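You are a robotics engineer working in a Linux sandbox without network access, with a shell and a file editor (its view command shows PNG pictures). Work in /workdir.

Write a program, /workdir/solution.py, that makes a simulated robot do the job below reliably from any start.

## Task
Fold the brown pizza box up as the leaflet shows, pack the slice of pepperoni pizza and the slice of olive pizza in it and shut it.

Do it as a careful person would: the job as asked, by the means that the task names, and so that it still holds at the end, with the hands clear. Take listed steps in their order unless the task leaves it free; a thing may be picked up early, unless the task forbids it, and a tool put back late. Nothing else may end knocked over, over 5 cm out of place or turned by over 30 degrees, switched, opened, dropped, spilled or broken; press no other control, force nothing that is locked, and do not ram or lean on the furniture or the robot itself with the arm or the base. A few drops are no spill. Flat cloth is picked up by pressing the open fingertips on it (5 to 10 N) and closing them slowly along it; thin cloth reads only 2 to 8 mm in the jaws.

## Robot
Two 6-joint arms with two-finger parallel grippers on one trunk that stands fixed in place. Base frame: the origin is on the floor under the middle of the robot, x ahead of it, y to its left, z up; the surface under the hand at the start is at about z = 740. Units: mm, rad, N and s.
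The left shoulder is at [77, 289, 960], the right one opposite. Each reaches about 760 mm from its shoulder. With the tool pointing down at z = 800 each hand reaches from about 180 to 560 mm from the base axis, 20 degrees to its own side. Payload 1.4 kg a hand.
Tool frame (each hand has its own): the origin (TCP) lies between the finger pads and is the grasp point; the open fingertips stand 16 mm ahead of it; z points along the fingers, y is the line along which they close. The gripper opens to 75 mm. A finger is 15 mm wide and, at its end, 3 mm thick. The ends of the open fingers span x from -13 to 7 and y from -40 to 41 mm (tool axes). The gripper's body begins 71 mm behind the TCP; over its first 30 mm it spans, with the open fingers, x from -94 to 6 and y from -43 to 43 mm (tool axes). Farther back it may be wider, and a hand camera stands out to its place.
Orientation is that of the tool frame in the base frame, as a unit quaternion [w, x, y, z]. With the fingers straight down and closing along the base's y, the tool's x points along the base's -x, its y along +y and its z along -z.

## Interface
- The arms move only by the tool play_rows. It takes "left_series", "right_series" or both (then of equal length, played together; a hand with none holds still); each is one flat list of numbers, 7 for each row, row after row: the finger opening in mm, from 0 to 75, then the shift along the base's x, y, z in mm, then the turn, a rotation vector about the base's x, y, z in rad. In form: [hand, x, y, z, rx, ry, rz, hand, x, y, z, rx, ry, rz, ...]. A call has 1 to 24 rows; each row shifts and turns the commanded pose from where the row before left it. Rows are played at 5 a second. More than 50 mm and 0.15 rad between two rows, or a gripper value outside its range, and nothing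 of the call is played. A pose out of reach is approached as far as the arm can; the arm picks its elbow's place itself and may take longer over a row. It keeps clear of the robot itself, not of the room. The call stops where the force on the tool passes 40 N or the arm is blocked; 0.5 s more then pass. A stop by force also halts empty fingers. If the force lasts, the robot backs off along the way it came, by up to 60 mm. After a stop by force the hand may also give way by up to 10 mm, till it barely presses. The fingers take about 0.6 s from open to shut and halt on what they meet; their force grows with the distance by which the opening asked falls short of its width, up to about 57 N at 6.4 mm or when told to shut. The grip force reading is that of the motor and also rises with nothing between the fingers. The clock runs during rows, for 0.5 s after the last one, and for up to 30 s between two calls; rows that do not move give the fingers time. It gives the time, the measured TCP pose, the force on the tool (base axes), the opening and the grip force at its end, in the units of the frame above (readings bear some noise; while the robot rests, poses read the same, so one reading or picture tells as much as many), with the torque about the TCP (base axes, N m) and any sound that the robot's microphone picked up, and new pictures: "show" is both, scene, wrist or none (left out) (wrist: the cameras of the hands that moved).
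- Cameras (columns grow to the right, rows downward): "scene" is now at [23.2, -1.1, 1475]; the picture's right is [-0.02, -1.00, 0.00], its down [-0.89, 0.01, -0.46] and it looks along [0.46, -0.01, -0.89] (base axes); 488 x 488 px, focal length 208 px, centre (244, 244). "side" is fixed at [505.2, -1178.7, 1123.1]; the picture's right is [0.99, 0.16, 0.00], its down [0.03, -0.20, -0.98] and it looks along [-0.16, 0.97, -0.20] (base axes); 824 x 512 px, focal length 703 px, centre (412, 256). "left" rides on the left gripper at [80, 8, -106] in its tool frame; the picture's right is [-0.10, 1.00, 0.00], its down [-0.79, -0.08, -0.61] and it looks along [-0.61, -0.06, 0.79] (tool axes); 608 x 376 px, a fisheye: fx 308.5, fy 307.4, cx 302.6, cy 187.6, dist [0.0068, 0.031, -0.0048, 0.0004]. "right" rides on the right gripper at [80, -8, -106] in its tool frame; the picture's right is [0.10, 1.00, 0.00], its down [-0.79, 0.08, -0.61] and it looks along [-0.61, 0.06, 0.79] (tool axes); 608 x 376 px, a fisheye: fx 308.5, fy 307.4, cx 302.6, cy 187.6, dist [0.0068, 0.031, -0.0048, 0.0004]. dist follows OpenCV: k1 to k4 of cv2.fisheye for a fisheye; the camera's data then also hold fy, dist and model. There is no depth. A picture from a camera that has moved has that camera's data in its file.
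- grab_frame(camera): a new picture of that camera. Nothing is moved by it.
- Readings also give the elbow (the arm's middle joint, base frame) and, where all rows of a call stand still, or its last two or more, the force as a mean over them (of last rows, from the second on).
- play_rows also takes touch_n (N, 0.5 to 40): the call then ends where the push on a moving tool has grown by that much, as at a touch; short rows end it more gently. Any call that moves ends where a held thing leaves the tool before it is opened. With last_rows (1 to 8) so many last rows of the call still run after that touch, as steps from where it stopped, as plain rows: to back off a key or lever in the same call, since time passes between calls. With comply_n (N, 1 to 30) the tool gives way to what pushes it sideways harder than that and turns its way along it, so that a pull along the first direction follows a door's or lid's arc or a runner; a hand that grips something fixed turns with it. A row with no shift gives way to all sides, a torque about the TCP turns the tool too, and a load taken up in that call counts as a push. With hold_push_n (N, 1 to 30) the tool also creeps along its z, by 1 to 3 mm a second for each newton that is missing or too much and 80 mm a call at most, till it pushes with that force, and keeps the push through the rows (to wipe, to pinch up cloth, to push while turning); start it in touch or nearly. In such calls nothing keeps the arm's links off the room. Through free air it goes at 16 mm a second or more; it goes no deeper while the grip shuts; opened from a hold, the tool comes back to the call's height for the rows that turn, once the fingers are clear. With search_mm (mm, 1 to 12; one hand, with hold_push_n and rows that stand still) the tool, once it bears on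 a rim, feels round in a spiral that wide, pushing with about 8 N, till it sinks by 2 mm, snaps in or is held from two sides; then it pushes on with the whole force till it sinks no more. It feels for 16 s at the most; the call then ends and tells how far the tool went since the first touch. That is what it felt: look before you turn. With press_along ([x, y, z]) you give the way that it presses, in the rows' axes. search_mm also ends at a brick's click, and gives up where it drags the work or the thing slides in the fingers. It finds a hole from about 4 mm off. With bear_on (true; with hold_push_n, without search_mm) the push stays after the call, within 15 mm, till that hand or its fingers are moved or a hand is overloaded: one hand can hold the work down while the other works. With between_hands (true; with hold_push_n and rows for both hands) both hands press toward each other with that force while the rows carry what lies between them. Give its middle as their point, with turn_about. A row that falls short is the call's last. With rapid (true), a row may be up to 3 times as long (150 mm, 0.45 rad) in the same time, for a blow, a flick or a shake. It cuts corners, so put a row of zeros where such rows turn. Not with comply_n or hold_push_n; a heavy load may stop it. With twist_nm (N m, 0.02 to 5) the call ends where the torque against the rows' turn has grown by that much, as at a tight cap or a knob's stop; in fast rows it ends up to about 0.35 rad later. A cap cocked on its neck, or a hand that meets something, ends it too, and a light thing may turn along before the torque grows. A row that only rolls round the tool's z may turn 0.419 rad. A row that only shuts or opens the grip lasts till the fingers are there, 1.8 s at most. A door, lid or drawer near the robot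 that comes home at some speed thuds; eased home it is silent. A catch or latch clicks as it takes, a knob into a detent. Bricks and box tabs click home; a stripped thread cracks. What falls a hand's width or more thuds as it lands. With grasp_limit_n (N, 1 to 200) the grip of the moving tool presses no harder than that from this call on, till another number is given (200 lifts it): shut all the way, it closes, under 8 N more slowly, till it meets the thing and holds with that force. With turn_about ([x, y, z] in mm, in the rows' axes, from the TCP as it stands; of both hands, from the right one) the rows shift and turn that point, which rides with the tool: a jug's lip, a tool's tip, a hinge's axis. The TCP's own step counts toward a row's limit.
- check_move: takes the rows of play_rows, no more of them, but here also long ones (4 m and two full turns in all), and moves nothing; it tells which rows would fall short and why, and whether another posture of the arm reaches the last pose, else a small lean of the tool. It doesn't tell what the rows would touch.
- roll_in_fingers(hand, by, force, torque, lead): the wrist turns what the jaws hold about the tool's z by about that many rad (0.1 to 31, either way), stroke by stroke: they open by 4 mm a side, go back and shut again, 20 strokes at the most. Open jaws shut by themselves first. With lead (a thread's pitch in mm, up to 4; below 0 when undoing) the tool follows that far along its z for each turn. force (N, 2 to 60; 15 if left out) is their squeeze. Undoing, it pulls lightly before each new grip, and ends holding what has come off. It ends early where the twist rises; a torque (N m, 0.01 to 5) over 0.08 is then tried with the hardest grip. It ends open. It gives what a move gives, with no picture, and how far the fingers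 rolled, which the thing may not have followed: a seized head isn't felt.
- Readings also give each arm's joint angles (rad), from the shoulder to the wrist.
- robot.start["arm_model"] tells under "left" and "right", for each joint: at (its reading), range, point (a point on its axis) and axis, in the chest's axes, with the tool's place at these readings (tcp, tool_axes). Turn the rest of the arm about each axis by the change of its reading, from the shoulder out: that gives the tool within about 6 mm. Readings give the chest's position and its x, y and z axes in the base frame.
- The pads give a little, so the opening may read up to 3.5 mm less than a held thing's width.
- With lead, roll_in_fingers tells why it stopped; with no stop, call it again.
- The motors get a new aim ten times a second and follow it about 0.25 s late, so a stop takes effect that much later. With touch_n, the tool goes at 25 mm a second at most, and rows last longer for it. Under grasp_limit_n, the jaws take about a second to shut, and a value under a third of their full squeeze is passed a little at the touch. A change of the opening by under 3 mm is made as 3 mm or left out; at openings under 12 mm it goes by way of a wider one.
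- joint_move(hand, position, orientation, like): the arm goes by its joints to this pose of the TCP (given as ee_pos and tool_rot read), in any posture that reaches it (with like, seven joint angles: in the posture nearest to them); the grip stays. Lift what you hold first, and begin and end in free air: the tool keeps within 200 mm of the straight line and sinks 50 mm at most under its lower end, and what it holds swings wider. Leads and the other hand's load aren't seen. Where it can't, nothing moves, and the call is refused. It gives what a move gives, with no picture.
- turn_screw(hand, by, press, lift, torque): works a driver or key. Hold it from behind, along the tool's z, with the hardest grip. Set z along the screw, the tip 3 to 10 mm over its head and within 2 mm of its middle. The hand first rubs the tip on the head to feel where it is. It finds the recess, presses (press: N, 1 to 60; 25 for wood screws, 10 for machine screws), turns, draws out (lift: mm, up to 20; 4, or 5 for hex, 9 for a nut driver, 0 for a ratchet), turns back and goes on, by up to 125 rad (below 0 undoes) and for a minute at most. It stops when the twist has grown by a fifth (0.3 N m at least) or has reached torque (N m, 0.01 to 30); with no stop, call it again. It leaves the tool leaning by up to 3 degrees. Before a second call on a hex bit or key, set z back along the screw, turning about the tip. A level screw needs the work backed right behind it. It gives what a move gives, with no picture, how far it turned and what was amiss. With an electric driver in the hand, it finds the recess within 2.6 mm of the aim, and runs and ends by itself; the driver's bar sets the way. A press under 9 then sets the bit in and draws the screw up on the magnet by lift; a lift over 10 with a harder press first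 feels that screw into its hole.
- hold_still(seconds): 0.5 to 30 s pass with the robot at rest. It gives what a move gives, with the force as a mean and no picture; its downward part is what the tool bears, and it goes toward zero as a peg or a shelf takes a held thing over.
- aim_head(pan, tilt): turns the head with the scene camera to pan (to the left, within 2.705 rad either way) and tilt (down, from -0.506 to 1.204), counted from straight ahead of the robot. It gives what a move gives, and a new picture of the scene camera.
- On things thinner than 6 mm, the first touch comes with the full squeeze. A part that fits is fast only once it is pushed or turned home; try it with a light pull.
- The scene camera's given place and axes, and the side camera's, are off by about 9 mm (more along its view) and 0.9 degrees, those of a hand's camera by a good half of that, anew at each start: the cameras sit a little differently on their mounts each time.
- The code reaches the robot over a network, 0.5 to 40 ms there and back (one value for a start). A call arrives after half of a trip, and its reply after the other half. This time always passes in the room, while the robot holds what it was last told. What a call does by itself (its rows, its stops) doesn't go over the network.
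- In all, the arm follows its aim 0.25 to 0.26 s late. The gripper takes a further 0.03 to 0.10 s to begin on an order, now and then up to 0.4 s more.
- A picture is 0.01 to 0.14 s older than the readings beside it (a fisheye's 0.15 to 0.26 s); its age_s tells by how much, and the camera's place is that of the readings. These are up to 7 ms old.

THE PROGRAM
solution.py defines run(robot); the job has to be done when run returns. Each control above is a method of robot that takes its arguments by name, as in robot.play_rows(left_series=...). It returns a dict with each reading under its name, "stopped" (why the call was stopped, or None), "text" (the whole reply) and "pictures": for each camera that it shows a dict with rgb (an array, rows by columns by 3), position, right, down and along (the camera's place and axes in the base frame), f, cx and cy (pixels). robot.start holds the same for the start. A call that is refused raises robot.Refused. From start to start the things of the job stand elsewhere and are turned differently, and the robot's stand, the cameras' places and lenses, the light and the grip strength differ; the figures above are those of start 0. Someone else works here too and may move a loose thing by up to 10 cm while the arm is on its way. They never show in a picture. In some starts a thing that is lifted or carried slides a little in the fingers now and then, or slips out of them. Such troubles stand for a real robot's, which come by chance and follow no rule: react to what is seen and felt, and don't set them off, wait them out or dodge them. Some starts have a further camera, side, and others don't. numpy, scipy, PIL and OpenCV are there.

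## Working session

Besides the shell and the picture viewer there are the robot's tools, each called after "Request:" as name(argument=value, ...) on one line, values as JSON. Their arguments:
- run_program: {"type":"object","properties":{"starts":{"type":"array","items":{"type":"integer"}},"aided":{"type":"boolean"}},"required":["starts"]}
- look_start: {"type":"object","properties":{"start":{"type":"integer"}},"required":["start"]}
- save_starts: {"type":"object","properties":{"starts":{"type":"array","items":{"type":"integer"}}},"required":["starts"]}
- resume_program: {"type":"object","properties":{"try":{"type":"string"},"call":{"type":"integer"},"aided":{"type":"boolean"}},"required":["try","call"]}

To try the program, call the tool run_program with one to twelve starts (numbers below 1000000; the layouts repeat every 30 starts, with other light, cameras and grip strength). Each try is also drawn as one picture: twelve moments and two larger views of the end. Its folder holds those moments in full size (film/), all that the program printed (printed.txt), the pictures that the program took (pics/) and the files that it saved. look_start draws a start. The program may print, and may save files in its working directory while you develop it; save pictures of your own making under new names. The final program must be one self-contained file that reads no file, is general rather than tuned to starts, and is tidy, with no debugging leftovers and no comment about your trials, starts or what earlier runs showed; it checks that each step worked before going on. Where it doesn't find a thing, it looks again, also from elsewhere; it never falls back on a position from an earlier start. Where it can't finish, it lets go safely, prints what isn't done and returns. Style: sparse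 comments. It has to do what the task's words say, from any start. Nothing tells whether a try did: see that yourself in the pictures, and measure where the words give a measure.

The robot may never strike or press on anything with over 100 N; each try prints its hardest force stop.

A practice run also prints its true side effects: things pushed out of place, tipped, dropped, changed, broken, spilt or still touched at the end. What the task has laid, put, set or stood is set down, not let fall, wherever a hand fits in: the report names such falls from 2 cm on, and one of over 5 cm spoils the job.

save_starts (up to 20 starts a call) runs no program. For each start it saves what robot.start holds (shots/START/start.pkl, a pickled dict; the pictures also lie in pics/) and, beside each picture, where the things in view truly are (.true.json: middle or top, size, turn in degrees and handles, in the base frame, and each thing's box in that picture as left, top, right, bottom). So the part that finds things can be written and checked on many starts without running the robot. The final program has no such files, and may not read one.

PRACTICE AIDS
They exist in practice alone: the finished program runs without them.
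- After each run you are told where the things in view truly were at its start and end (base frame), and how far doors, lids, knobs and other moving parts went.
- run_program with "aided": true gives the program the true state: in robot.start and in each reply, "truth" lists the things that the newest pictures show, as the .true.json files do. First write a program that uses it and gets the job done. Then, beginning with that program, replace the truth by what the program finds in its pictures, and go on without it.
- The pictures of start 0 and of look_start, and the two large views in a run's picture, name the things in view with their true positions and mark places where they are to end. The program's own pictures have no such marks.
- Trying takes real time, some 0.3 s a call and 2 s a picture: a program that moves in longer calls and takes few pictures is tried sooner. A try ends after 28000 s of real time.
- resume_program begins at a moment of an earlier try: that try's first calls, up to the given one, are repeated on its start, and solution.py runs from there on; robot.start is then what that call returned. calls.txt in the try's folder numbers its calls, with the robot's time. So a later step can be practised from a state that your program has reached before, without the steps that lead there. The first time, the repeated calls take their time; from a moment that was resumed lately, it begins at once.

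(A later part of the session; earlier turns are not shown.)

Request:
run_program(starts=[222,223,224,225,226,227,228,229,230,231,232,233], aided=true)

```text
start 222: the program ran to its end; ended at 1985 s after 957 calls; force stops 3, the hardest at 46 N; side effects: none; picture: runs/104_start222/film.png
truly, at the start (base frame, mm): brown pizza box middle [303.0, 166.0, 741.0], turned -33.0 degrees; slice of pepperoni pizza middle [300.0, -140.0, 761.0], turned -172.0 degrees; brown pizza box inside top [304.0, 167.0, 743.0], turned -33.0 degrees; slice of olive pizza middle [401.0, -106.0, 761.0], turned 10.0 degrees; brown pizza box back wall middle [365.0, 263.0, 741.0], turned to -0.0 degrees (shut 90.0, open 0.0); brown pizza box right side middle [396.0, 106.0, 741.0], turned to 0.0 degrees (shut 90.0, open 0.0); brown pizza box right back ear middle [458.0, 203.0, 741.0], turned to 0.0 degrees (shut 90.0, open 0.0); brown pizza box left side middle [210.0, 225.0, 741.0], turned to 0.0 degrees (shut 90.0, open 0.0); brown pizza box left back ear middle [272.0, 322.0, 741.0], turned to 0.0 degrees (shut 90.0, open 0.0); brown pizza box front wall middle [240.0, 68.0, 741.0], turned to -0.0 degrees (shut 90.0, open 0.0); brown pizza box lid middle [425.0, 356.0, 741.0], turned to 0.0 degrees (shut 90.0, open 0.0); brown pizza box right lid wing middle [511.0, 305.0, 741.0], turned to 0.0 degrees (shut 90.0, open 0.0); brown pizza box wall top middle [226.0, 45.0, 741.0], turned to -0.0 degrees (shut 90.0, open 0.0); brown pizza box right front ear middle [333.0, 7.0, 741.0], turned to -0.0 degrees (shut 90.0, open 0.0); brown pizza box left lid wing middle [342.0, 413.0, 741.0], turned to 0.0 degrees (shut 90.0, open 0.0); brown pizza box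 left front ear middle [146.0, 126.0, 741.0], turned to -0.0 degrees (shut 90.0, open 0.0)
truly, at the end (base frame, mm): brown pizza box middle [360.0, 170.0, 742.0], turned 4.0 degrees; slice of pepperoni pizza middle [300.0, -140.0, 761.0], turned -172.0 degrees; brown pizza box inside top [360.0, 172.0, 743.0], turned 4.0 degrees; slice of olive pizza middle [401.0, -106.0, 761.0], turned 10.0 degrees; brown pizza box left lid wing middle [243.0, 392.0, 742.0], turned to 0.1 degrees (shut 90.0, open 0.0); brown pizza box lid flap middle [337.0, 501.0, 742.0], turned to 0.1 degrees (shut 90.0, open 0.0); brown pizza box lid middle [344.0, 396.0, 741.0], turned to 0.0 degrees (shut 90.0, open 0.0); brown pizza box left back ear middle [294.0, 254.0, 766.0], turned to 90.0 degrees (shut 90.0, open 0.0); brown pizza box right lid wing middle [444.0, 406.0, 742.0], turned to 0.5 degrees (shut 90.0, open 0.0); brown pizza box back wall middle [352.0, 285.0, 742.0], turned to -0.0 degrees (shut 90.0, open 0.0); brown pizza box right back ear middle [413.0, 262.0, 766.0], turned to 89.9 degrees (shut 90.0, open 0.0); brown pizza box left side middle [273.0, 164.0, 766.0], turned to 89.2 degrees (shut 90.0, open 0.0); brown pizza box right side middle [446.0, 176.0, 766.0], turned to 89.9 degrees (shut 90.0, open 0.0); wooden serving board middle [351.0, -123.0, 746.0], turned -72.0 degrees; brown pizza box wall top middle [366.0, 82.0, 790.0], turned to 89.7 degrees (shut 90.0, open 0.0)
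truly, parts that move: brown pizza box back wall turns from 90 (shut) to 0 (open) degrees: -0 at the start, -0.7 to 0.4 on the way, -0 at the end; brown pizza box right side turns from 90 (shut) to 0 (open) degrees: 0 at the start, 0 to 137.2 on the way, 89.9 at the end; brown pizza box right back ear turns from 90 (shut) to 0 (open) degrees: 0 at the start, -5 to 172 on the way, 89.9 at the end; brown pizza box left side turns from 90 (shut) to 0 (open) degrees: 0 at the start, 0 to 137.5 on the way, 89.2 at the end; brown pizza box left back ear turns from 90 (shut) to 0 (open) degrees: 0 at the start, -5 to 172 on the way, 90 at the end; brown pizza box front wall turns from 90 (shut) to 0 (open) degrees: -0 at the start, -0 to 91.3 on the way, 89.4 at the end; brown pizza box lid turns from 90 (shut) to 0 (open) degrees: 0 at the start, -0.1 to 0.2 on the way, 0 at the end; brown pizza box right lid wing turns from 90 (shut) to 0 (open) degrees: 0 at the start, 0 to 2.7 on the way, 0.5 at the end

start 223: the program ran to its end; ended at 1618 s after 755 calls; force stops 0; side effects: pizza pepperoni broken; picture: runs/104_start223/film.png
truly, at the start (base frame, mm): brown pizza box middle [407.0, 174.0, 741.0], turned 21.0 degrees; slice of pepperoni pizza middle [371.0, -225.0, 761.0], turned -85.0 degrees; brown pizza box inside top [406.0, 176.0, 743.0], turned 21.0 degrees; slice of olive pizza middle [342.0, -122.0, 761.0], turned 97.0 degrees; wooden serving board middle [357.0, -174.0, 746.0], turned 15.0 degrees; brown pizza box left front ear middle [347.0, 25.0, 741.0], turned to -0.0 degrees (shut 90.0, open 0.0); brown pizza box left side middle [304.0, 134.0, 741.0], turned to 0.0 degrees (shut 90.0, open 0.0); brown pizza box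 left back ear middle [262.0, 241.0, 741.0], turned to 0.0 degrees (shut 90.0, open 0.0); brown pizza box inner wall middle [469.0, 16.0, 741.0], turned to 0.0 degrees (shut 90.0, open 0.0); brown pizza box back wall middle [364.0, 282.0, 741.0], turned to -0.0 degrees (shut 90.0, open 0.0); brown pizza box wall top middle [459.0, 41.0, 741.0], turned to -0.0 degrees (shut 90.0, open 0.0); brown pizza box front wall middle [449.0, 67.0, 741.0], turned to -0.0 degrees (shut 90.0, open 0.0); brown pizza box left lid wing middle [229.0, 351.0, 741.0], turned to 0.0 degrees (shut 90.0, open 0.0); brown pizza box lid middle [324.0, 385.0, 741.0], turned to 0.0 degrees (shut 90.0, open 0.0); brown pizza box right side middle [510.0, 215.0, 741.0], turned to 0.0 degrees (shut 90.0, open 0.0); brown pizza box right back ear middle [467.0, 322.0, 741.0], turned to 0.0 degrees (shut 90.0, open 0.0)
truly, at the end (base frame, mm): brown pizza box middle [341.0, 99.0, 741.0], turned 2.0 degrees; slice of pepperoni pizza middle [380.0, 107.0, 752.0], turned 31.0 degrees; brown pizza box inside top [341.0, 100.0, 743.0], turned 2.0 degrees; slice of olive pizza middle [314.0, 91.0, 752.0], turned -148.0 degrees; brown pizza box left back ear middle [278.0, 185.0, 766.0], turned to 89.4 degrees (shut 90.0, open 0.0); brown pizza box back wall middle [338.0, 191.0, 766.0], turned to 87.5 degrees (shut 90.0, open 0.0); brown pizza box right back ear middle [397.0, 189.0, 765.0], turned to 89.4 degrees (shut 90.0, open 0.0); wooden serving board middle [357.0, -174.0, 746.0], turned 15.0 degrees; brown pizza box lid middle [341.0, 106.0, 786.0], turned to 94.7 degrees (shut 90.0, open 0.0); brown pizza box left lid wing middle [260.0, 100.0, 767.0], turned to 93.4 degrees (shut 90.0,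 open 0.0); brown pizza box left side middle [254.0, 96.0, 766.0], turned to 89.6 degrees (shut 90.0, open 0.0)
truly, parts that move: brown pizza box left front ear turns from 90 (shut) to 0 (open) degrees: -0 at the start, -0.8 to 172 on the way, 89.6 at the end; brown pizza box left side turns from 90 (shut) to 0 (open) degrees: 0 at the start, 0 to 134.6 on the way, 89.6 at the end; brown pizza box left back ear turns from 90 (shut) to 0 (open) degrees: 0 at the start, -0.8 to 172 on the way, 89.4 at the end; brown pizza box inner wall turns from 90 (shut) to 0 (open) degrees: 0 at the start, 0 to 101 on the way, 89.3 at the end; brown pizza box back wall turns from 90 (shut) to 0 (open) degrees: -0 at the start, -0.9 to 90.5 on the way, 87.5 at the end; brown pizza box wall top turns from 90 (shut) to 0 (open) degrees: -0 at the start, -0.1 to 98.2 on the way, 89.8 at the end; brown pizza box front wall turns from 90 (shut) to 0 (open) degrees: -0 at the start, -0 to 91.4 on the way, 89.4 at the end; brown pizza box left lid wing turns from 90 (shut) to 0 (open) degrees: 0 at the start, 0 to 172 on the way, 93.4 at the end

start 224: the program ran to its end; ended at 1002 s after 476 calls; force stops 3, the hardest at 40 N; side effects: none; picture: runs/104_start224/film.png
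truly, at the start (base frame, mm): brown pizza box middle [345.0, 243.0, 741.0], turned -6.0 degrees; slice of pepperoni pizza middle [351.0, -73.0, 761.0], turned 98.0 degrees; brown pizza box inside top [345.0, 245.0, 743.0], turned -6.0 degrees; slice of olive pizza middle [384.0, -175.0, 761.0], turned -80.0 degrees; brown pizza box left side middle [235.0, 254.0, 741.0], turned to 0.0 degrees (shut 90.0, open 0.0); brown pizza box front wall middle [334.0, 128.0, 741.0], turned to -0.0 degrees (shut 90.0, open 0.0); brown pizza box inner wall middle [328.0, 74.0, 741.0], turned to 0.0 degrees (shut 90.0, open 0.0); wooden serving board middle [367.0, -124.0, 746.0], turned -162.0 degrees; brown pizza box back wall middle [357.0, 358.0, 741.0], turned to -0.0 degrees (shut 90.0, open 0.0); brown pizza box wall top middle [331.0, 101.0, 741.0], turned to -0.0 degrees (shut 90.0, open 0.0); brown pizza box right side middle [455.0, 232.0, 741.0], turned to 0.0 degrees (shut 90.0, open 0.0); brown pizza box left front ear middle [223.0, 137.0, 741.0], turned to -0.0 degrees (shut 90.0, open 0.0); brown pizza box left back ear middle [247.0, 369.0, 741.0], turned to 0.0 degrees (shut 90.0, open 0.0); brown pizza box right front ear middle [443.0, 115.0, 741.0], turned to -0.0 degrees (shut 90.0, open 0.0); brown pizza box right back ear middle [467.0, 347.0, 741.0], turned to 0.0 degrees (shut 90.0, open 0.0); brown pizza box lid middle [368.0, 468.0, 741.0], turned to 0.0 degrees (shut 90.0, open 0.0)
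truly, at the end (base frame, mm): brown pizza box middle [306.0, 275.0, 742.0], turned -3.0 degrees; slice of pepperoni pizza middle [351.0, -73.0, 761.0], turned 98.0 degrees; brown pizza box inside top [306.0, 276.0, 743.0], turned -3.0 degrees; slice of olive pizza middle [384.0, -175.0, 761.0], turned -80.0 degrees; brown pizza box left lid wing middle [216.0, 509.0, 742.0], turned to 0.0 degrees (shut 90.0, open 0.0); brown pizza box lid middle [317.0, 501.0, 741.0], turned to 0.0 degrees (shut 90.0, open 0.0); brown pizza box left back ear middle [201.0, 395.0, 742.0], turned to 0.1 degrees (shut 90.0, open 0.0); brown pizza box back wall middle [311.0, 390.0, 741.0], turned to -0.0 degrees (shut 90.0, open 0.0); brown pizza box lid flap middle [322.0, 606.0, 742.0], turned to 0.0 degrees (shut 90.0, open 0.0); brown pizza box right lid wing middle [417.0, 499.0, 742.0], turned to 0.0 degrees (shut 90.0, open 0.0); brown pizza box left side middle [195.0, 280.0, 742.0], turned to 0.0 degrees (shut 90.0, open 0.0); brown pizza box right back ear middle [422.0, 384.0, 742.0], turned to 0.0 degrees (shut 90.0, open 0.0); brown pizza box right side middle [416.0, 269.0, 742.0], turned to 1.7 degrees (shut 90.0, open 0.0); brown pizza box left front ear middle [190.0, 163.0, 742.0], turned to 0.0 degrees (shut 90.0, open 0.0); brown pizza box front wall middle [300.0, 159.0, 742.0], turned to 0.0 degrees (shut 90.0, open 0.0); brown pizza box wall top middle [299.0, 132.0, 742.0], turned to -0.0 degrees (shut 90.0, open 0.0)
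truly, parts that move: brown pizza box left side turns from 90 (shut) to 0 (open) degrees: 0 at the start, 0 to 0.1 on the way, 0 at the end; brown pizza box front wall turns from 90 (shut) to 0 (open) degrees: -0 at the start, -0 to 0.3 on the way, 0 at the end; brown pizza box inner wall turns from 90 (shut) to 0 (open) degrees: 0 at the start, -0.1 to 0 on the way, -0 at the end; brown pizza box back wall turns from 90 (shut) to 0 (open) degrees: -0 at the start, -0 to 0.1 on the way, -0 at the end; brown pizza box wall top turns from 90 (shut) to 0 (open) degrees: -0 at the start, -0.1 to -0 on the way, -0 at the end; brown pizza box right side turns from 90 (shut) to 0 (open) degrees: 0 at the start, 0 to 2.8 on the way, 1.7 at the end; brown pizza box left front ear turns from 90 (shut) to 0 (open) degrees: -0 at the start, -0 to 0.1 on the way, 0 at the end; brown pizza box left back ear turns from 90 (shut) to 0 (open) degrees: 0 at the start, 0 to 0.1 on the way, 0.1 at the end

start 225: the program ran to its end; ended at 918 s after 405 calls; force stops 0; side effects: none; picture: runs/104_start225/film.png
truly, at the start (base frame, mm): brown pizza box middle [370.0, 255.0, 741.0], turned 7.0 degrees; slice of pepperoni pizza middle [356.0, -63.0, 761.0], turned -170.0 degrees; brown pizza box inside top [370.0, 257.0, 743.0], turned 7.0 degrees; slice of olive pizza middle [456.0, -25.0, 761.0], turned 12.0 degrees; brown pizza box left back ear middle [246.0, 356.0, 741.0], turned to 0.0 degrees (shut 90.0, open 0.0); brown pizza box back wall middle [356.0, 370.0, 741.0], turned to -0.0 degrees (shut 90.0, open 0.0); brown pizza box left side middle [261.0, 241.0, 741.0], turned to 0.0 degrees (shut 90.0, open 0.0); brown pizza box left lid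 wing middle [242.0, 470.0, 741.0], turned to 0.0 degrees (shut 90.0, open 0.0); brown pizza box lid middle [342.0, 480.0, 741.0], turned to 0.0 degrees (shut 90.0, open 0.0); brown pizza box right back ear middle [466.0, 383.0, 741.0], turned to 0.0 degrees (shut 90.0, open 0.0); brown pizza box right side middle [480.0, 269.0, 741.0], turned to 0.0 degrees (shut 90.0, open 0.0); brown pizza box front wall middle [385.0, 140.0, 741.0], turned to -0.0 degrees (shut 90.0, open 0.0); brown pizza box left front ear middle [275.0, 125.0, 741.0], turned to -0.0 degrees (shut 90.0, open 0.0); brown pizza box right lid wing middle [442.0, 495.0, 741.0], turned to 0.0 degrees (shut 90.0, open 0.0); brown pizza box wall top middle [388.0, 113.0, 741.0], turned to -0.0 degrees (shut 90.0, open 0.0); brown pizza box inner wall middle [392.0, 86.0, 741.0], turned to 0.0 degrees (shut 90.0, open 0.0)
truly, at the end (base frame, mm): brown pizza box middle [308.0, 265.0, 742.0], turned -5.0 degrees; slice of pepperoni pizza middle [356.0, -63.0, 761.0], turned -170.0 degrees; brown pizza box inside top [308.0, 266.0, 743.0], turned -5.0 degrees; slice of olive pizza middle [456.0, -25.0, 761.0], turned 12.0 degrees; brown pizza box left lid wing middle [227.0, 502.0, 742.0], turned to 0.0 degrees (shut 90.0, open 0.0); brown pizza box lid middle [327.0, 490.0, 742.0], turned to -0.0 degrees (shut 90.0, open 0.0); brown pizza box left back ear middle [208.0, 389.0, 742.0], turned to 0.1 degrees (shut 90.0, open 0.0); brown pizza box back wall middle [318.0, 380.0, 742.0], turned to 0.0 degrees (shut 90.0, open 0.0); brown pizza box lid flap middle [336.0, 596.0, 742.0], turned to 0.0 degrees (shut 90.0, open 0.0); brown pizza box right lid wing middle [428.0, 485.0, 742.0], turned to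 0.0 degrees (shut 90.0, open 0.0); brown pizza box left side middle [198.0, 274.0, 742.0], turned to 0.0 degrees (shut 90.0, open 0.0); brown pizza box right back ear middle [428.0, 370.0, 742.0], turned to 0.0 degrees (shut 90.0, open 0.0); brown pizza box right side middle [418.0, 255.0, 742.0], turned to 0.3 degrees (shut 90.0, open 0.0); brown pizza box left front ear middle [188.0, 157.0, 742.0], turned to 0.0 degrees (shut 90.0, open 0.0); brown pizza box front wall middle [298.0, 149.0, 742.0], turned to 0.1 degrees (shut 90.0, open 0.0); pizza box leaflet middle [645.0, 423.0, 873.0], turned -83.0 degrees
truly, parts that move: brown pizza box left back ear turns from 90 (shut) to 0 (open) degrees: 0 at the start, 0 to 0.1 on the way, 0.1 at the end; brown pizza box back wall turns from 90 (shut) to 0 (open) degrees: -0 at the start, -0 to 0.1 on the way, 0 at the end; brown pizza box left side turns from 90 (shut) to 0 (open) degrees: 0 at the start, 0 to 0 on the way, 0 at the end; brown pizza box left lid wing turns from 90 (shut) to 0 (open) degrees: 0 at the start, 0 to 0 on the way, 0 at the end; brown pizza box lid turns from 90 (shut) to 0 (open) degrees: 0 at the start, 0 to 0 on the way, -0 at the end; brown pizza box right back ear turns from 90 (shut) to 0 (open) degrees: 0 at the start, 0 to 0 on the way, 0 at the end; brown pizza box right side turns from 90 (shut) to 0 (open) degrees: 0 at the start, 0 to 2.7 on the way, 0.3 at the end; brown pizza box front wall turns from 90 (shut) to 0 (open) degrees: -0 at the start, -0 to 0.2 on the way, 0.1 at the end

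start 226: the program ran to its end; ended at 1883 s after 867 calls; force stops 0; side effects: none; picture: runs/104_start226/film.png
truly, at the start (base frame, mm): brown pizza box middle [448.0, 253.0, 741.0], turned 43.0 degrees; slice of pepperoni pizza middle [639.0, -82.0, 761.0], turned 34.0 degrees; brown pizza box inside top [447.0, 254.0, 743.0], turned 43.0 degrees; slice of olive pizza middle [563.0, -157.0, 761.0], turned -144.0 degrees; brown pizza box left side middle [367.0, 178.0, 741.0], turned to 0.0 degrees (shut 90.0, open 0.0); brown pizza box left back ear middle [289.0, 262.0, 741.0], turned to 0.0 degrees (shut 90.0, open 0.0); brown pizza box left front ear middle [447.0, 92.0, 741.0], turned to -0.0 degrees (shut 90.0, open 0.0); brown pizza box back wall middle [369.0, 338.0, 741.0], turned to -0.0 degrees (shut 90.0, open 0.0); brown pizza box left lid wing middle [218.0, 353.0, 741.0], turned to 0.0 degrees (shut 90.0, open 0.0); brown pizza box front wall middle [527.0, 168.0, 741.0], turned to -0.0 degrees (shut 90.0, open 0.0); brown pizza box wall top middle [546.0, 148.0, 741.0], turned to -0.0 degrees (shut 90.0, open 0.0); brown pizza box inner wall middle [564.0, 128.0, 741.0], turned to 0.0 degrees (shut 90.0, open 0.0); brown pizza box lid middle [294.0, 419.0, 741.0], turned to -0.0 degrees (shut 90.0, open 0.0); brown pizza box right side middle [529.0, 328.0, 741.0], turned to -0.0 degrees (shut 90.0, open 0.0); brown pizza box right back ear middle [451.0, 413.0, 741.0], turned to 0.0 degrees (shut 90.0, open 0.0); brown pizza box right front ear middle [609.0, 242.0, 741.0], turned to -0.0 degrees (shut 90.0, open 0.0)
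truly, at the end (base frame, mm): brown pizza box middle [348.0, 168.0, 741.0], turned -12.0 degrees; slice of pepperoni pizza middle [382.0, 153.0, 752.0], turned 140.0 degrees; brown pizza box inside top [349.0, 170.0, 743.0], turned -12.0 degrees; slice of olive pizza middle [310.0, 183.0, 752.0], turned -41.0 degrees; brown pizza box left back ear middle [308.0, 267.0, 766.0], turned to 89.4 degrees (shut 90.0, open 0.0); brown pizza box back wall middle [367.0, 259.0, 766.0], turned to 87.5 degrees (shut 90.0, open 0.0); brown pizza box left lid wing middle [270.0, 189.0, 767.0], turned to 92.4 degrees (shut 90.0, open 0.0); brown pizza box left side middle [264.0, 186.0, 766.0], turned to 89.6 degrees (shut 90.0, open 0.0); brown pizza box right back ear middle [425.0, 243.0, 766.0], turned to 89.4 degrees (shut 90.0, open 0.0); brown pizza box lid middle [350.0, 175.0, 786.0], turned to 94.7 degrees (shut 90.0, open 0.0); brown pizza box right lid wing middle [429.0, 156.0, 767.0], turned to 90.6 degrees (shut 90.0, open 0.0); brown pizza box right side middle [433.0, 151.0, 766.0], turned to 89.7 degrees (shut 90.0, open 0.0); brown pizza box left front ear middle [274.0, 94.0, 766.0], turned to 89.6 degrees (shut 90.0, open 0.0); brown pizza box wall top middle [330.0, 82.0, 790.0], turned to 89.5 degrees (shut 90.0, open 0.0)
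truly, parts that move: brown pizza box left side turns from 90 (shut) to 0 (open) degrees: 0 at the start, 0 to 136.4 on the way, 89.6 at the end; brown pizza box left back ear turns from 90 (shut) to 0 (open) degrees: 0 at the start, -3.6 to 172 on the way, 89.4 at the end; brown pizza box left front ear turns from 90 (shut) to 0 (open) degrees: -0 at the start, -3.6 to 171.9 on the way, 89.6 at the end; brown pizza box back wall turns from 90 (shut) to 0 (open) degrees: -0 at the start, -1.6 to 90.5 on the way, 87.5 at the end; brown pizza box left lid wing turns from 90 (shut) to 0 (open) degrees: 0 at the start, 0 to 172 on the way, 92.4 at the end; brown pizza box front wall turns from 90 (shut) to 0 (open) degrees: -0 at the start, -0 to 90.7 on the way, 89.4 at the end; brown pizza box wall top turns from 90 (shut) to 0 (open) degrees: -0 at the start, -0.3 to 97.4 on the way, 89.5 at the end; brown pizza box inner wall turns from 90 (shut) to 0 (open) degrees: 0 at the start, 0 to 108.7 on the way, 89.6 at the end

start 227: the program ran to its end; ended at 2336 s after 1070 calls; force stops 1, the hardest at 40 N; side effects: none; picture: runs/104_start227/film.png
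truly, at the start (base frame, mm): brown pizza box middle [309.0, 186.0, 741.0], turned -5.0 degrees; slice of pepperoni pizza middle [401.0, -115.0, 761.0], turned 64.0 degrees; brown pizza box inside top [309.0, 188.0, 743.0], turned -5.0 degrees; slice of olive pizza middle [374.0, -219.0, 761.0], turned -114.0 degrees; brown pizza box right side middle [420.0, 176.0, 741.0], turned to 0.0 degrees (shut 90.0, open 0.0); brown pizza box inner wall middle [294.0, 16.0, 741.0], turned to 0.0 degrees (shut 90.0, open 0.0); brown pizza box back wall middle [319.0, 301.0, 741.0], turned to -0.0 degrees (shut 90.0, open 0.0); wooden serving board middle [388.0, -167.0, 746.0], turned 164.0 degrees; brown pizza box wall top middle [297.0, 43.0, 741.0], turned to -0.0 degrees (shut 90.0, open 0.0); brown pizza box right back ear middle [429.0, 291.0, 741.0], turned to 0.0 degrees (shut 90.0, open 0.0); brown pizza box front wall middle [299.0, 71.0, 741.0], turned to -0.0 degrees (shut 90.0, open 0.0); brown pizza box left side middle [199.0, 196.0, 741.0], turned to 0.0 degrees (shut 90.0, open 0.0); brown pizza box right front ear middle [409.0, 59.0, 741.0], turned to -0.0 degrees (shut 90.0, open 0.0); brown pizza box left back ear middle [209.0, 310.0, 741.0], turned to 0.0 degrees (shut 90.0, open 0.0); brown pizza box left front ear middle [189.0, 79.0, 741.0], turned to -0.0 degrees (shut 90.0, open 0.0); brown pizza box lid middle [329.0, 411.0, 741.0], turned to 0.0 degrees (shut 90.0, open 0.0)
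truly, at the end (base frame, mm): brown pizza box middle [305.0, 127.0, 741.0], turned 2.0 degrees; slice of pepperoni pizza middle [306.0, 95.0, 752.0], turned 63.0 degrees; brown pizza box inside top [305.0, 128.0, 743.0], turned 2.0 degrees; slice of olive pizza middle [310.0, 170.0, 752.0], turned -117.0 degrees; brown pizza box left back ear middle [242.0, 212.0, 766.0], turned to 90.0 degrees (shut 90.0, open 0.0); brown pizza box back wall middle [302.0, 219.0, 766.0], turned to 87.9 degrees (shut 90.0, open 0.0); brown pizza box right back ear middle [361.0, 217.0, 766.0], turned to 90.0 degrees (shut 90.0, open 0.0); brown pizza box lid middle [305.0, 133.0, 786.0], turned to 94.3 degrees (shut 90.0, open 0.0); brown pizza box left lid wing middle [224.0, 128.0, 767.0], turned to 92.3 degrees (shut 90.0, open 0.0); brown pizza box left side middle [219.0, 123.0, 766.0], turned to 89.6 degrees (shut 90.0, open 0.0); wooden serving board middle [387.0, -167.0, 746.0], turned 164.0 degrees; brown pizza box right lid wing middle [387.0, 134.0, 767.0], turned to 89.9 degrees (shut 90.0, open 0.0); brown pizza box right side middle [392.0, 130.0, 766.0], turned to 89.6 degrees (shut 90.0, open 0.0)
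truly, parts that move: brown pizza box right side turns from 90 (shut) to 0 (open) degrees: 0 at the start, 0 to 136.1 on the way, 89.6 at the end; brown pizza box inner wall turns from 90 (shut) to 0 (open) degrees: 0 at the start, 0 to 108.7 on the way, 89.3 at the end; brown pizza box back wall turns from 90 (shut) to 0 (open) degrees: -0 at the start, -0.5 to 90.5 on the way, 87.9 at the end; brown pizza box wall top turns from 90 (shut) to 0 (open) degrees: -0 at the start, -0.3 to 98 on the way, 89.8 at the end; brown pizza box right back ear turns from 90 (shut) to 0 (open) degrees: 0 at the start, -3 to 172 on the way, 90 at the end; brown pizza box front wall turns from 90 (shut) to 0 (open) degrees: -0 at the start, -0.1 to 91.4 on the way, 89.4 at the end; brown pizza box left side turns from 90 (shut) to 0 (open) degrees: 0 at the start, 0 to 137.5 on the way, 89.6 at the end; brown pizza box right front ear turns from 90 (shut) to 0 (open) degrees: -0 at the start, -3 to 171.3 on the way, 89.6 at the end

start 228: the program ran to its end; ended at 856 s after 430 calls; force stops 2, the hardest at 40 N; side effects: pizza box on the floor; picture: runs/104_start228/film.png
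truly, at the start (base frame, mm): brown pizza box middle [485.0, 266.0, 741.0], turned 3.0 degrees; slice of pepperoni pizza middle [534.0, -118.0, 761.0], turned 172.0 degrees; brown pizza box inside top [485.0, 268.0, 743.0], turned 3.0 degrees; slice of olive pizza middle [641.0, -112.0, 761.0], turned -6.0 degrees; brown pizza box left lid wing middle [374.0, 491.0, 741.0], turned to 0.0 degrees (shut 90.0, open 0.0); brown pizza box lid flap middle [470.0, 598.0, 741.0], turned to 0.0 degrees (shut 90.0, open 0.0); brown pizza box left back ear middle [370.0, 377.0, 741.0], turned to 0.0 degrees (shut 90.0, open 0.0); brown pizza box lid middle [475.0, 493.0, 741.0], turned to 0.0 degrees (shut 90.0, open 0.0); brown pizza box back wall middle [480.0, 382.0, 741.0], turned to -0.0 degrees (shut 90.0, open 0.0); brown pizza box right lid wing middle [575.0, 500.0, 741.0], turned to 0.0 degrees (shut 90.0, open 0.0); brown pizza box left side middle [375.0, 262.0, 741.0], turned to 0.0 degrees (shut 90.0, open 0.0); brown pizza box right back ear middle [590.0, 387.0, 741.0], turned to 0.0 degrees (shut 90.0, open 0.0)
truly, at the end (base frame, mm): brown pizza box middle [175.0, 368.0, 109.0], turned 169.0 degrees; slice of pepperoni pizza middle [534.0, -118.0, 761.0], turned 172.0 degrees; brown pizza box inside top [174.0, 370.0, 108.0], turned 169.0 degrees; slice of olive pizza middle [641.0, -112.0, 761.0], turned -6.0 degrees
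truly, parts that move: brown pizza box left lid wing turns from 90 (shut) to 0 (open) degrees: 0 at the start, 0 to 0 on the way, 0 at the end; brown pizza box lid flap turns from 90 (shut) to 0 (open) degrees: 0 at the start, 0 to 0 on the way, 0 at the end; brown pizza box left back ear turns from 90 (shut) to 0 (open) degrees: 0 at the start, -2.6 to 0 on the way, -1.1 at the end; brown pizza box lid turns from 90 (shut) to 0 (open) degrees: 0 at the start, -0.1 to 0 on the way, -0.1 at the end; brown pizza box back wall turns from 90 (shut) to 0 (open) degrees: -0 at the start, -0 to -0 on the way, 0 at the end; brown pizza box right lid wing turns from 90 (shut) to 0 (open) degrees: 0 at the start, 0 to 0 on the way, 0 at the end; brown pizza box left side turns from 90 (shut) to 0 (open) degrees: 0 at the start, 0 to 135.9 on the way, 74.1 at the end; brown pizza box right back ear turns from 90 (shut) to 0 (open) degrees: 0 at the start, 0 to 0 on the way, 0 at the end

start 229: the program ran to its end; ended at 1757 s after 835 calls; force stops 1, the hardest at 40 N; side effects: none; picture: runs/104_start229/film.png
truly, at the start (base frame, mm): brown pizza box middle [492.0, 319.0, 741.0], turned -15.0 degrees; slice of pepperoni pizza middle [543.0, -137.0, 761.0], turned -62.0 degrees; brown pizza box inside top [493.0, 320.0, 743.0], turned -15.0 degrees; slice of olive pizza middle [477.0, -53.0, 761.0], turned 120.0 degrees; brown pizza box left lid wing middle [455.0, 567.0, 741.0], turned to 0.0 degrees (shut 90.0, open 0.0); brown pizza box left back ear middle [416.0, 459.0, 741.0], turned to 0.0 degrees (shut 90.0, open 0.0); brown pizza box left side middle [385.0, 348.0, 741.0], turned to 0.0 degrees (shut 90.0, open 0.0); brown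 pizza box lid middle [552.0, 537.0, 741.0], turned to 0.0 degrees (shut 90.0, open 0.0); brown pizza box back wall middle [523.0, 431.0, 741.0], turned to -0.0 degrees (shut 90.0, open 0.0); brown pizza box lid flap middle [580.0, 639.0, 741.0], turned to 0.0 degrees (shut 90.0, open 0.0); brown pizza box left front ear middle [355.0, 235.0, 741.0], turned to -0.0 degrees (shut 90.0, open 0.0); brown pizza box right lid wing middle [650.0, 514.0, 741.0], turned to 0.0 degrees (shut 90.0, open 0.0); wooden serving board middle [510.0, -95.0, 746.0], turned 38.0 degrees
truly, at the end (base frame, mm): brown pizza box middle [399.0, 149.0, 741.0], turned 0.0 degrees; slice of pepperoni pizza middle [377.0, 150.0, 752.0], turned 1.0 degrees; brown pizza box inside top [399.0, 151.0, 743.0], turned 0.0 degrees; slice of olive pizza middle [434.0, 132.0, 752.0], turned -179.0 degrees; brown pizza box left back ear middle [339.0, 238.0, 766.0], turned to 89.4 degrees (shut 90.0, open 0.0); brown pizza box back wall middle [398.0, 242.0, 766.0], turned to 87.5 degrees (shut 90.0, open 0.0); brown pizza box right back ear middle [458.0, 238.0, 766.0], turned to 89.4 degrees (shut 90.0, open 0.0); brown pizza box left lid wing middle [317.0, 154.0, 767.0], turned to 90.1 degrees (shut 90.0, open 0.0); brown pizza box left side middle [312.0, 149.0, 766.0], turned to 89.6 degrees (shut 90.0, open 0.0); brown pizza box lid middle [399.0, 156.0, 786.0], turned to 94.7 degrees (shut 90.0, open 0.0)
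truly, parts that move: brown pizza box left lid wing turns from 90 (shut) to 0 (open) degrees: 0 at the start, 0 to 172 on the way, 90.1 at the end; brown pizza box left back ear turns from 90 (shut) to 0 (open) degrees: 0 at the start, -3.7 to 172 on the way, 89.4 at the end; brown pizza box left side turns from 90 (shut) to 0 (open) degrees: 0 at the start, 0 to 136.5 on the way, 89.6 at the end; brown pizza box lid turns from 90 (shut) to 0 (open) degrees: 0 at the start, -6.5 to 94.7 on the way, 94.7 at the end; brown pizza box back wall turns from 90 (shut) to 0 (open) degrees: -0 at the start, -0.6 to 90.5 on the way, 87.5 at the end; brown pizza box lid flap turns from 90 (shut) to 0 (open) degrees: 0 at the start, 0 to 115.2 on the way, 85 at the end; brown pizza box left front ear turns from 90 (shut) to 0 (open) degrees: -0 at the start, -3.7 to 172 on the way, 89.6 at the end; brown pizza box right lid wing turns from 90 (shut) to 0 (open) degrees: 0 at the start, 0 to 172 on the way, 93.3 at the end

start 230: the program ran to its end; ended at 2165 s after 994 calls; force stops 0; side effects: none; picture: runs/104_start230/film.png
truly, at the start (base frame, mm): brown pizza box middle [428.0, 278.0, 741.0], turned 24.0 degrees; slice of pepperoni pizza middle [537.0, -174.0, 761.0], turned -100.0 degrees; brown pizza box inside top [427.0, 279.0, 743.0], turned 24.0 degrees; slice of olive pizza middle [535.0, -67.0, 761.0], turned 82.0 degrees; brown pizza box left side middle [326.0, 233.0, 741.0], turned to 0.0 degrees (shut 90.0, open 0.0); brown pizza box left back ear middle [280.0, 339.0, 741.0], turned to 0.0 degrees (shut 90.0, open 0.0); brown pizza box left front ear middle [374.0, 126.0, 741.0], turned to -0.0 degrees (shut 90.0,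 open 0.0); brown pizza box back wall middle [381.0, 384.0, 741.0], turned to -0.0 degrees (shut 90.0, open 0.0); brown pizza box front wall middle [474.0, 172.0, 741.0], turned to -0.0 degrees (shut 90.0, open 0.0); brown pizza box wall top middle [485.0, 147.0, 741.0], turned to -0.0 degrees (shut 90.0, open 0.0); brown pizza box inner wall middle [496.0, 122.0, 741.0], turned to 0.0 degrees (shut 90.0, open 0.0); brown pizza box left lid wing middle [243.0, 447.0, 741.0], turned to 0.0 degrees (shut 90.0, open 0.0); brown pizza box right side middle [529.0, 322.0, 741.0], turned to 0.0 degrees (shut 90.0, open 0.0); brown pizza box lid middle [336.0, 485.0, 741.0], turned to 0.0 degrees (shut 90.0, open 0.0); brown pizza box right back ear middle [482.0, 428.0, 741.0], turned to 0.0 degrees (shut 90.0, open 0.0); brown pizza box right front ear middle [576.0, 215.0, 741.0], turned to -0.0 degrees (shut 90.0, open 0.0)
truly, at the end (base frame, mm): brown pizza box middle [311.0, 160.0, 741.0], turned 4.0 degrees; slice of pepperoni pizza middle [288.0, 166.0, 752.0], turned 5.0 degrees; brown pizza box inside top [311.0, 162.0, 743.0], turned 4.0 degrees; slice of olive pizza middle [343.0, 155.0, 752.0], turned -177.0 degrees; brown pizza box left back ear middle [246.0, 244.0, 766.0], turned to 89.4 degrees (shut 90.0, open 0.0); brown pizza box back wall middle [305.0, 253.0, 766.0], turned to 87.5 degrees (shut 90.0, open 0.0); brown pizza box right back ear middle [365.0, 253.0, 766.0], turned to 89.4 degrees (shut 90.0, open 0.0); brown pizza box lid middle [311.0, 167.0, 786.0], turned to 94.7 degrees (shut 90.0, open 0.0); brown pizza box left lid wing middle [230.0, 159.0, 767.0], turned to 92.9 degrees (shut 90.0, open 0.0); brown pizza box left side middle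 [225.0, 154.0, 766.0], turned to 89.6 degrees (shut 90.0, open 0.0); brown pizza box right lid wing middle [393.0, 171.0, 767.0], turned to 90.2 degrees (shut 90.0, open 0.0); brown pizza box right side middle [398.0, 167.0, 766.0], turned to 89.7 degrees (shut 90.0, open 0.0)
truly, parts that move: brown pizza box left side turns from 90 (shut) to 0 (open) degrees: 0 at the start, 0 to 129.7 on the way, 89.6 at the end; brown pizza box left back ear turns from 90 (shut) to 0 (open) degrees: 0 at the start, 0 to 172 on the way, 89.4 at the end; brown pizza box left front ear turns from 90 (shut) to 0 (open) degrees: -0 at the start, -0 to 172 on the way, 89.6 at the end; brown pizza box back wall turns from 90 (shut) to 0 (open) degrees: -0 at the start, -0.8 to 90.5 on the way, 87.5 at the end; brown pizza box front wall turns from 90 (shut) to 0 (open) degrees: -0 at the start, -0 to 91.3 on the way, 89.4 at the end; brown pizza box wall top turns from 90 (shut) to 0 (open) degrees: -0 at the start, -0.3 to 97.2 on the way, 90.3 at the end; brown pizza box inner wall turns from 90 (shut) to 0 (open) degrees: 0 at the start, 0 to 101.7 on the way, 88.8 at the end; brown pizza box left lid wing turns from 90 (shut) to 0 (open) degrees: 0 at the start, 0 to 172 on the way, 92.9 at the end

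start 231: the program ran to its end; ended at 1593 s after 756 calls; force stops 0; side effects: none; picture: runs/104_start231/film.png
truly, at the start (base frame, mm): brown pizza box middle [496.0, 246.0, 741.0], turned -15.0 degrees; slice of pepperoni pizza middle [424.0, -86.0, 761.0], turned 162.0 degrees; brown pizza box inside top [497.0, 248.0, 743.0], turned -15.0 degrees; slice of olive pizza middle [530.0, -100.0, 761.0], turned -16.0 degrees; brown pizza box left side middle [389.0, 275.0, 741.0], turned to 0.0 degrees (shut 90.0, open 0.0); brown pizza box left front ear middle [359.0, 161.0, 741.0], turned to -0.0 degrees (shut 90.0, open 0.0); brown pizza box left back ear middle [419.0, 386.0, 741.0], turned to 0.0 degrees (shut 90.0, open 0.0); brown pizza box front wall middle [467.0, 134.0, 741.0], turned to -0.0 degrees (shut 90.0, open 0.0); brown pizza box wall top middle [459.0, 108.0, 741.0], turned to -0.0 degrees (shut 90.0, open 0.0); brown pizza box inner wall middle [453.0, 82.0, 741.0], turned to 0.0 degrees (shut 90.0, open 0.0); brown pizza box back wall middle [526.0, 358.0, 741.0], turned to -0.0 degrees (shut 90.0, open 0.0); brown pizza box left lid wing middle [458.0, 494.0, 741.0], turned to 0.0 degrees (shut 90.0, open 0.0); brown pizza box right side middle [603.0, 218.0, 741.0], turned to 0.0 degrees (shut 90.0, open 0.0); brown pizza box right front ear middle [573.0, 104.0, 741.0], turned to -0.0 degrees (shut 90.0, open 0.0); brown pizza box lid middle [554.0, 465.0, 741.0], turned to 0.0 degrees (shut 90.0, open 0.0); brown pizza box right back ear middle [633.0, 329.0, 741.0], turned to 0.0 degrees (shut 90.0, open 0.0)
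truly, at the end (base frame, mm): brown pizza box middle [358.0, 95.0, 741.0], turned 14.0 degrees; slice of pepperoni pizza middle [329.0, 77.0, 752.0], turned -134.0 degrees; brown pizza box inside top [358.0, 96.0, 743.0], turned 14.0 degrees; slice of olive pizza middle [393.0, 106.0, 752.0], turned 45.0 degrees; brown pizza box back wall middle [335.0, 184.0, 766.0], turned to 87.7 degrees (shut 90.0, open 0.0); brown pizza box left back ear middle [278.0, 166.0, 766.0], turned to 89.7 degrees (shut 90.0, open 0.0); brown pizza box right back ear middle [394.0, 195.0, 766.0], turned to 89.7 degrees (shut 90.0, open 0.0)
truly, parts that move: brown pizza box left side turns from 90 (shut) to 0 (open) degrees: 0 at the start, 0 to 134.9 on the way, 89.5 at the end; brown pizza box left front ear turns from 90 (shut) to 0 (open) degrees: -0 at the start, -1.3 to 172 on the way, 89.6 at the end; brown pizza box left back ear turns from 90 (shut) to 0 (open) degrees: 0 at the start, -1.4 to 172 on the way, 89.7 at the end; brown pizza box front wall turns from 90 (shut) to 0 (open) degrees: -0 at the start, -0 to 91.1 on the way, 89.4 at the end; brown pizza box wall top turns from 90 (shut) to 0 (open) degrees: -0 at the start, -0.4 to 97.6 on the way, 89.9 at the end; brown pizza box inner wall turns from 90 (shut) to 0 (open) degrees: 0 at the start, 0 to 108.6 on the way, 89.3 at the end; brown pizza box back wall turns from 90 (shut) to 0 (open) degrees: -0 at the start, -0.9 to 90.5 on the way, 87.7 at the end; brown pizza box left lid wing turns from 90 (shut) to 0 (open) degrees: 0 at the start, 0 to 172 on the way, 92.4 at the end

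start 232: the program ran to its end; ended at 1460 s after 668 calls; force stops 0; side effects: none; picture: runs/104_start232/film.png
truly, at the start (base frame, mm): brown pizza box middle [330.0, 124.0, 741.0], turned 3.0 degrees; slice of pepperoni pizza middle [505.0, -343.0, 761.0], turned -105.0 degrees; brown pizza box inside top [330.0, 125.0, 743.0], turned 3.0 degrees; slice of olive pizza middle [513.0, -236.0, 761.0], turned 77.0 degrees; brown pizza box left front ear middle [225.0, 1.0, 741.0], turned to -0.0 degrees (shut 90.0, open 0.0); brown pizza box front wall middle [336.0, 8.0, 741.0], turned to -0.0 degrees (shut 90.0, open 0.0); brown pizza box wall top middle [337.0, -19.0, 741.0], turned to -0.0 degrees (shut 90.0, open 0.0); brown pizza box inner wall middle [338.0, -46.0, 741.0], turned to 0.0 degrees (shut 90.0, open 0.0); brown pizza box left side middle [220.0, 119.0, 741.0], turned to 0.0 degrees (shut 90.0, open 0.0); brown pizza box right front ear middle [446.0, 12.0, 741.0], turned to -0.0 degrees (shut 90.0, open 0.0); brown pizza box right side middle [441.0, 129.0, 741.0], turned to 0.0 degrees (shut 90.0, open 0.0); brown pizza box left back ear middle [215.0, 234.0, 741.0], turned to 0.0 degrees (shut 90.0, open 0.0); brown pizza box back wall middle [325.0, 239.0, 741.0], turned to -0.0 degrees (shut 90.0, open 0.0); brown pizza box right back ear middle [436.0, 244.0, 741.0], turned to 0.0 degrees (shut 90.0, open 0.0); brown pizza box left lid wing middle [219.0, 348.0, 741.0], turned to 0.0 degrees (shut 90.0, open 0.0); brown pizza box lid middle [320.0, 350.0, 741.0], turned to 0.0 degrees (shut 90.0, open 0.0)
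truly, at the end (base frame, mm): brown pizza box middle [363.0, 88.0, 741.0], turned -2.0 degrees; slice of pepperoni pizza middle [403.0, 96.0, 752.0], turned 29.0 degrees; brown pizza box inside top [363.0, 89.0, 743.0], turned -2.0 degrees; slice of olive pizza middle [331.0, 79.0, 752.0], turned -150.0 degrees; brown pizza box left back ear middle [306.0, 178.0, 766.0], turned to 89.4 degrees (shut 90.0, open 0.0); brown pizza box back wall middle [366.0, 180.0, 766.0], turned to 87.5 degrees (shut 90.0, open 0.0); wooden serving board middle [509.0, -289.0, 746.0], turned -5.0 degrees; brown pizza box right back ear middle [425.0, 174.0, 766.0], turned to 89.4 degrees (shut 90.0, open 0.0)
truly, parts that move: brown pizza box left front ear turns from 90 (shut) to 0 (open) degrees: -0 at the start, -7.6 to 169.3 on the way, 89.6 at the end; brown pizza box front wall turns from 90 (shut) to 0 (open) degrees: -0 at the start, -0 to 90.7 on the way, 89.4 at the end; brown pizza box wall top turns from 90 (shut) to 0 (open) degrees: -0 at the start, -0.2 to 97.8 on the way, 90.6 at the end; brown pizza box inner wall turns from 90 (shut) to 0 (open) degrees: 0 at the start, 0 to 109.4 on the way, 88.6 at the end; brown pizza box left side turns from 90 (shut) to 0 (open) degrees: 0 at the start, 0 to 138.4 on the way, 89.6 at the end; brown pizza box right front ear turns from 90 (shut) to 0 (open) degrees: -0 at the start, -6.8 to 168.1 on the way, 89.6 at the end; brown pizza box right side turns from 90 (shut) to 0 (open) degrees: 0 at the start, 0 to 138.1 on the way, 89.9 at the end; brown pizza box left back ear turns from 90 (shut) to 0 (open) degrees: 0 at the start, -7.6 to 172 on the way, 89.4 at the end

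start 233: the program ran to its end; ended at 1393 s after 618 calls; force stops 0; side effects: none; picture: runs/104_start233/film.png
truly, at the start (base frame, mm): brown pizza box middle [307.0, 163.0, 741.0], turned -5.0 degrees; slice of pepperoni pizza middle [392.0, -207.0, 761.0], turned -150.0 degrees; brown pizza box inside top [307.0, 165.0, 743.0], turned -5.0 degrees; slice of olive pizza middle [474.0, -137.0, 761.0], turned 32.0 degrees; brown pizza box left side middle [196.0, 172.0, 741.0], turned to 0.0 degrees (shut 90.0, open 0.0); brown pizza box back wall middle [316.0, 279.0, 741.0], turned to -0.0 degrees (shut 90.0, open 0.0); brown pizza box front wall middle [297.0, 48.0, 741.0], turned to -0.0 degrees (shut 90.0, open 0.0); brown pizza box left back ear middle [206.0, 287.0, 741.0], turned to 0.0 degrees (shut 90.0, open 0.0); brown pizza box right side middle [417.0, 154.0, 741.0], turned to 0.0 degrees (shut 90.0, open 0.0); brown pizza box left front ear middle [187.0, 55.0, 741.0], turned to -0.0 degrees (shut 90.0, open 0.0); brown pizza box wall top middle [295.0, 21.0, 741.0], turned to -0.0 degrees (shut 90.0, open 0.0); brown pizza box right back ear middle [426.0, 269.0, 741.0], turned to 0.0 degrees (shut 90.0, open 0.0); brown pizza box inner wall middle [293.0, -6.0, 741.0], turned to 0.0 degrees (shut 90.0, open 0.0); brown pizza box right front ear middle [407.0, 37.0, 741.0], turned to -0.0 degrees (shut 90.0, open 0.0); brown pizza box lid middle [325.0, 389.0, 741.0], turned to 0.0 degrees (shut 90.0, open 0.0); brown pizza box left lid wing middle [225.0, 400.0, 741.0], turned to 0.0 degrees (shut 90.0, open 0.0)
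truly, at the end (base frame, mm): brown pizza box middle [346.0, 155.0, 742.0], turned 7.0 degrees; slice of pepperoni pizza middle [392.0, -207.0, 761.0], turned -150.0 degrees; brown pizza box inside top [346.0, 157.0, 743.0], turned 7.0 degrees; slice of olive pizza middle [474.0, -137.0, 761.0], turned 32.0 degrees; brown pizza box lid flap middle [304.0, 485.0, 742.0], turned to 0.2 degrees (shut 90.0, open 0.0); brown pizza box left lid wing middle [217.0, 370.0, 742.0], turned to 0.2 degrees (shut 90.0, open 0.0); brown pizza box lid middle [317.0, 380.0, 741.0], turned to 0.0 degrees (shut 90.0, open 0.0); brown pizza box right lid wing middle [417.0, 396.0, 742.0], turned to 0.1 degrees (shut 90.0, open 0.0); brown pizza box left back ear middle [276.0, 235.0, 766.0], turned to 89.0 degrees (shut 90.0, open 0.0); brown pizza box back wall middle [332.0, 270.0, 742.0], turned to -0.0 degrees (shut 90.0, open 0.0); brown pizza box right back ear middle [394.0, 252.0, 765.0], turned to 86.5 degrees (shut 90.0, open 0.0); brown pizza box left side middle [260.0, 144.0, 766.0], turned to 89.2 degrees (shut 90.0, open 0.0); brown pizza box right side middle [432.0, 166.0, 766.0], turned to 90.2 degrees (shut 90.0, open 0.0); wooden serving board middle [433.0, -172.0, 746.0], turned -50.0 degrees
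truly, parts that move: brown pizza box left side turns from 90 (shut) to 0 (open) degrees: 0 at the start, 0 to 134.6 on the way, 89.2 at the end; brown pizza box back wall turns from 90 (shut) to 0 (open) degrees: -0 at the start, -0.6 to 0.1 on the way, -0 at the end; brown pizza box front wall turns from 90 (shut) to 0 (open) degrees: -0 at the start, -0 to 91.3 on the way, 89.4 at the end; brown pizza box left back ear turns from 90 (shut) to 0 (open) degrees: 0 at the start, -0.8 to 171.9 on the way, 89 at the end; brown pizza box right side turns from 90 (shut) to 0 (open) degrees: 0 at the start, 0 to 138.5 on the way, 90.2 at the end; brown pizza box left front ear turns from 90 (shut) to 0 (open) degrees: -0 at the start, -0.8 to 172 on the way, 89.6 at the end; brown pizza box wall top turns from 90 (shut) to 0 (open) degrees: -0 at the start, -0.3 to 97.3 on the way, 89.6 at the end; brown pizza box right back ear turns from 90 (shut) to 0 (open) degrees: 0 at the start, -6.4 to 168.6 on the way, 86.5 at the end
```

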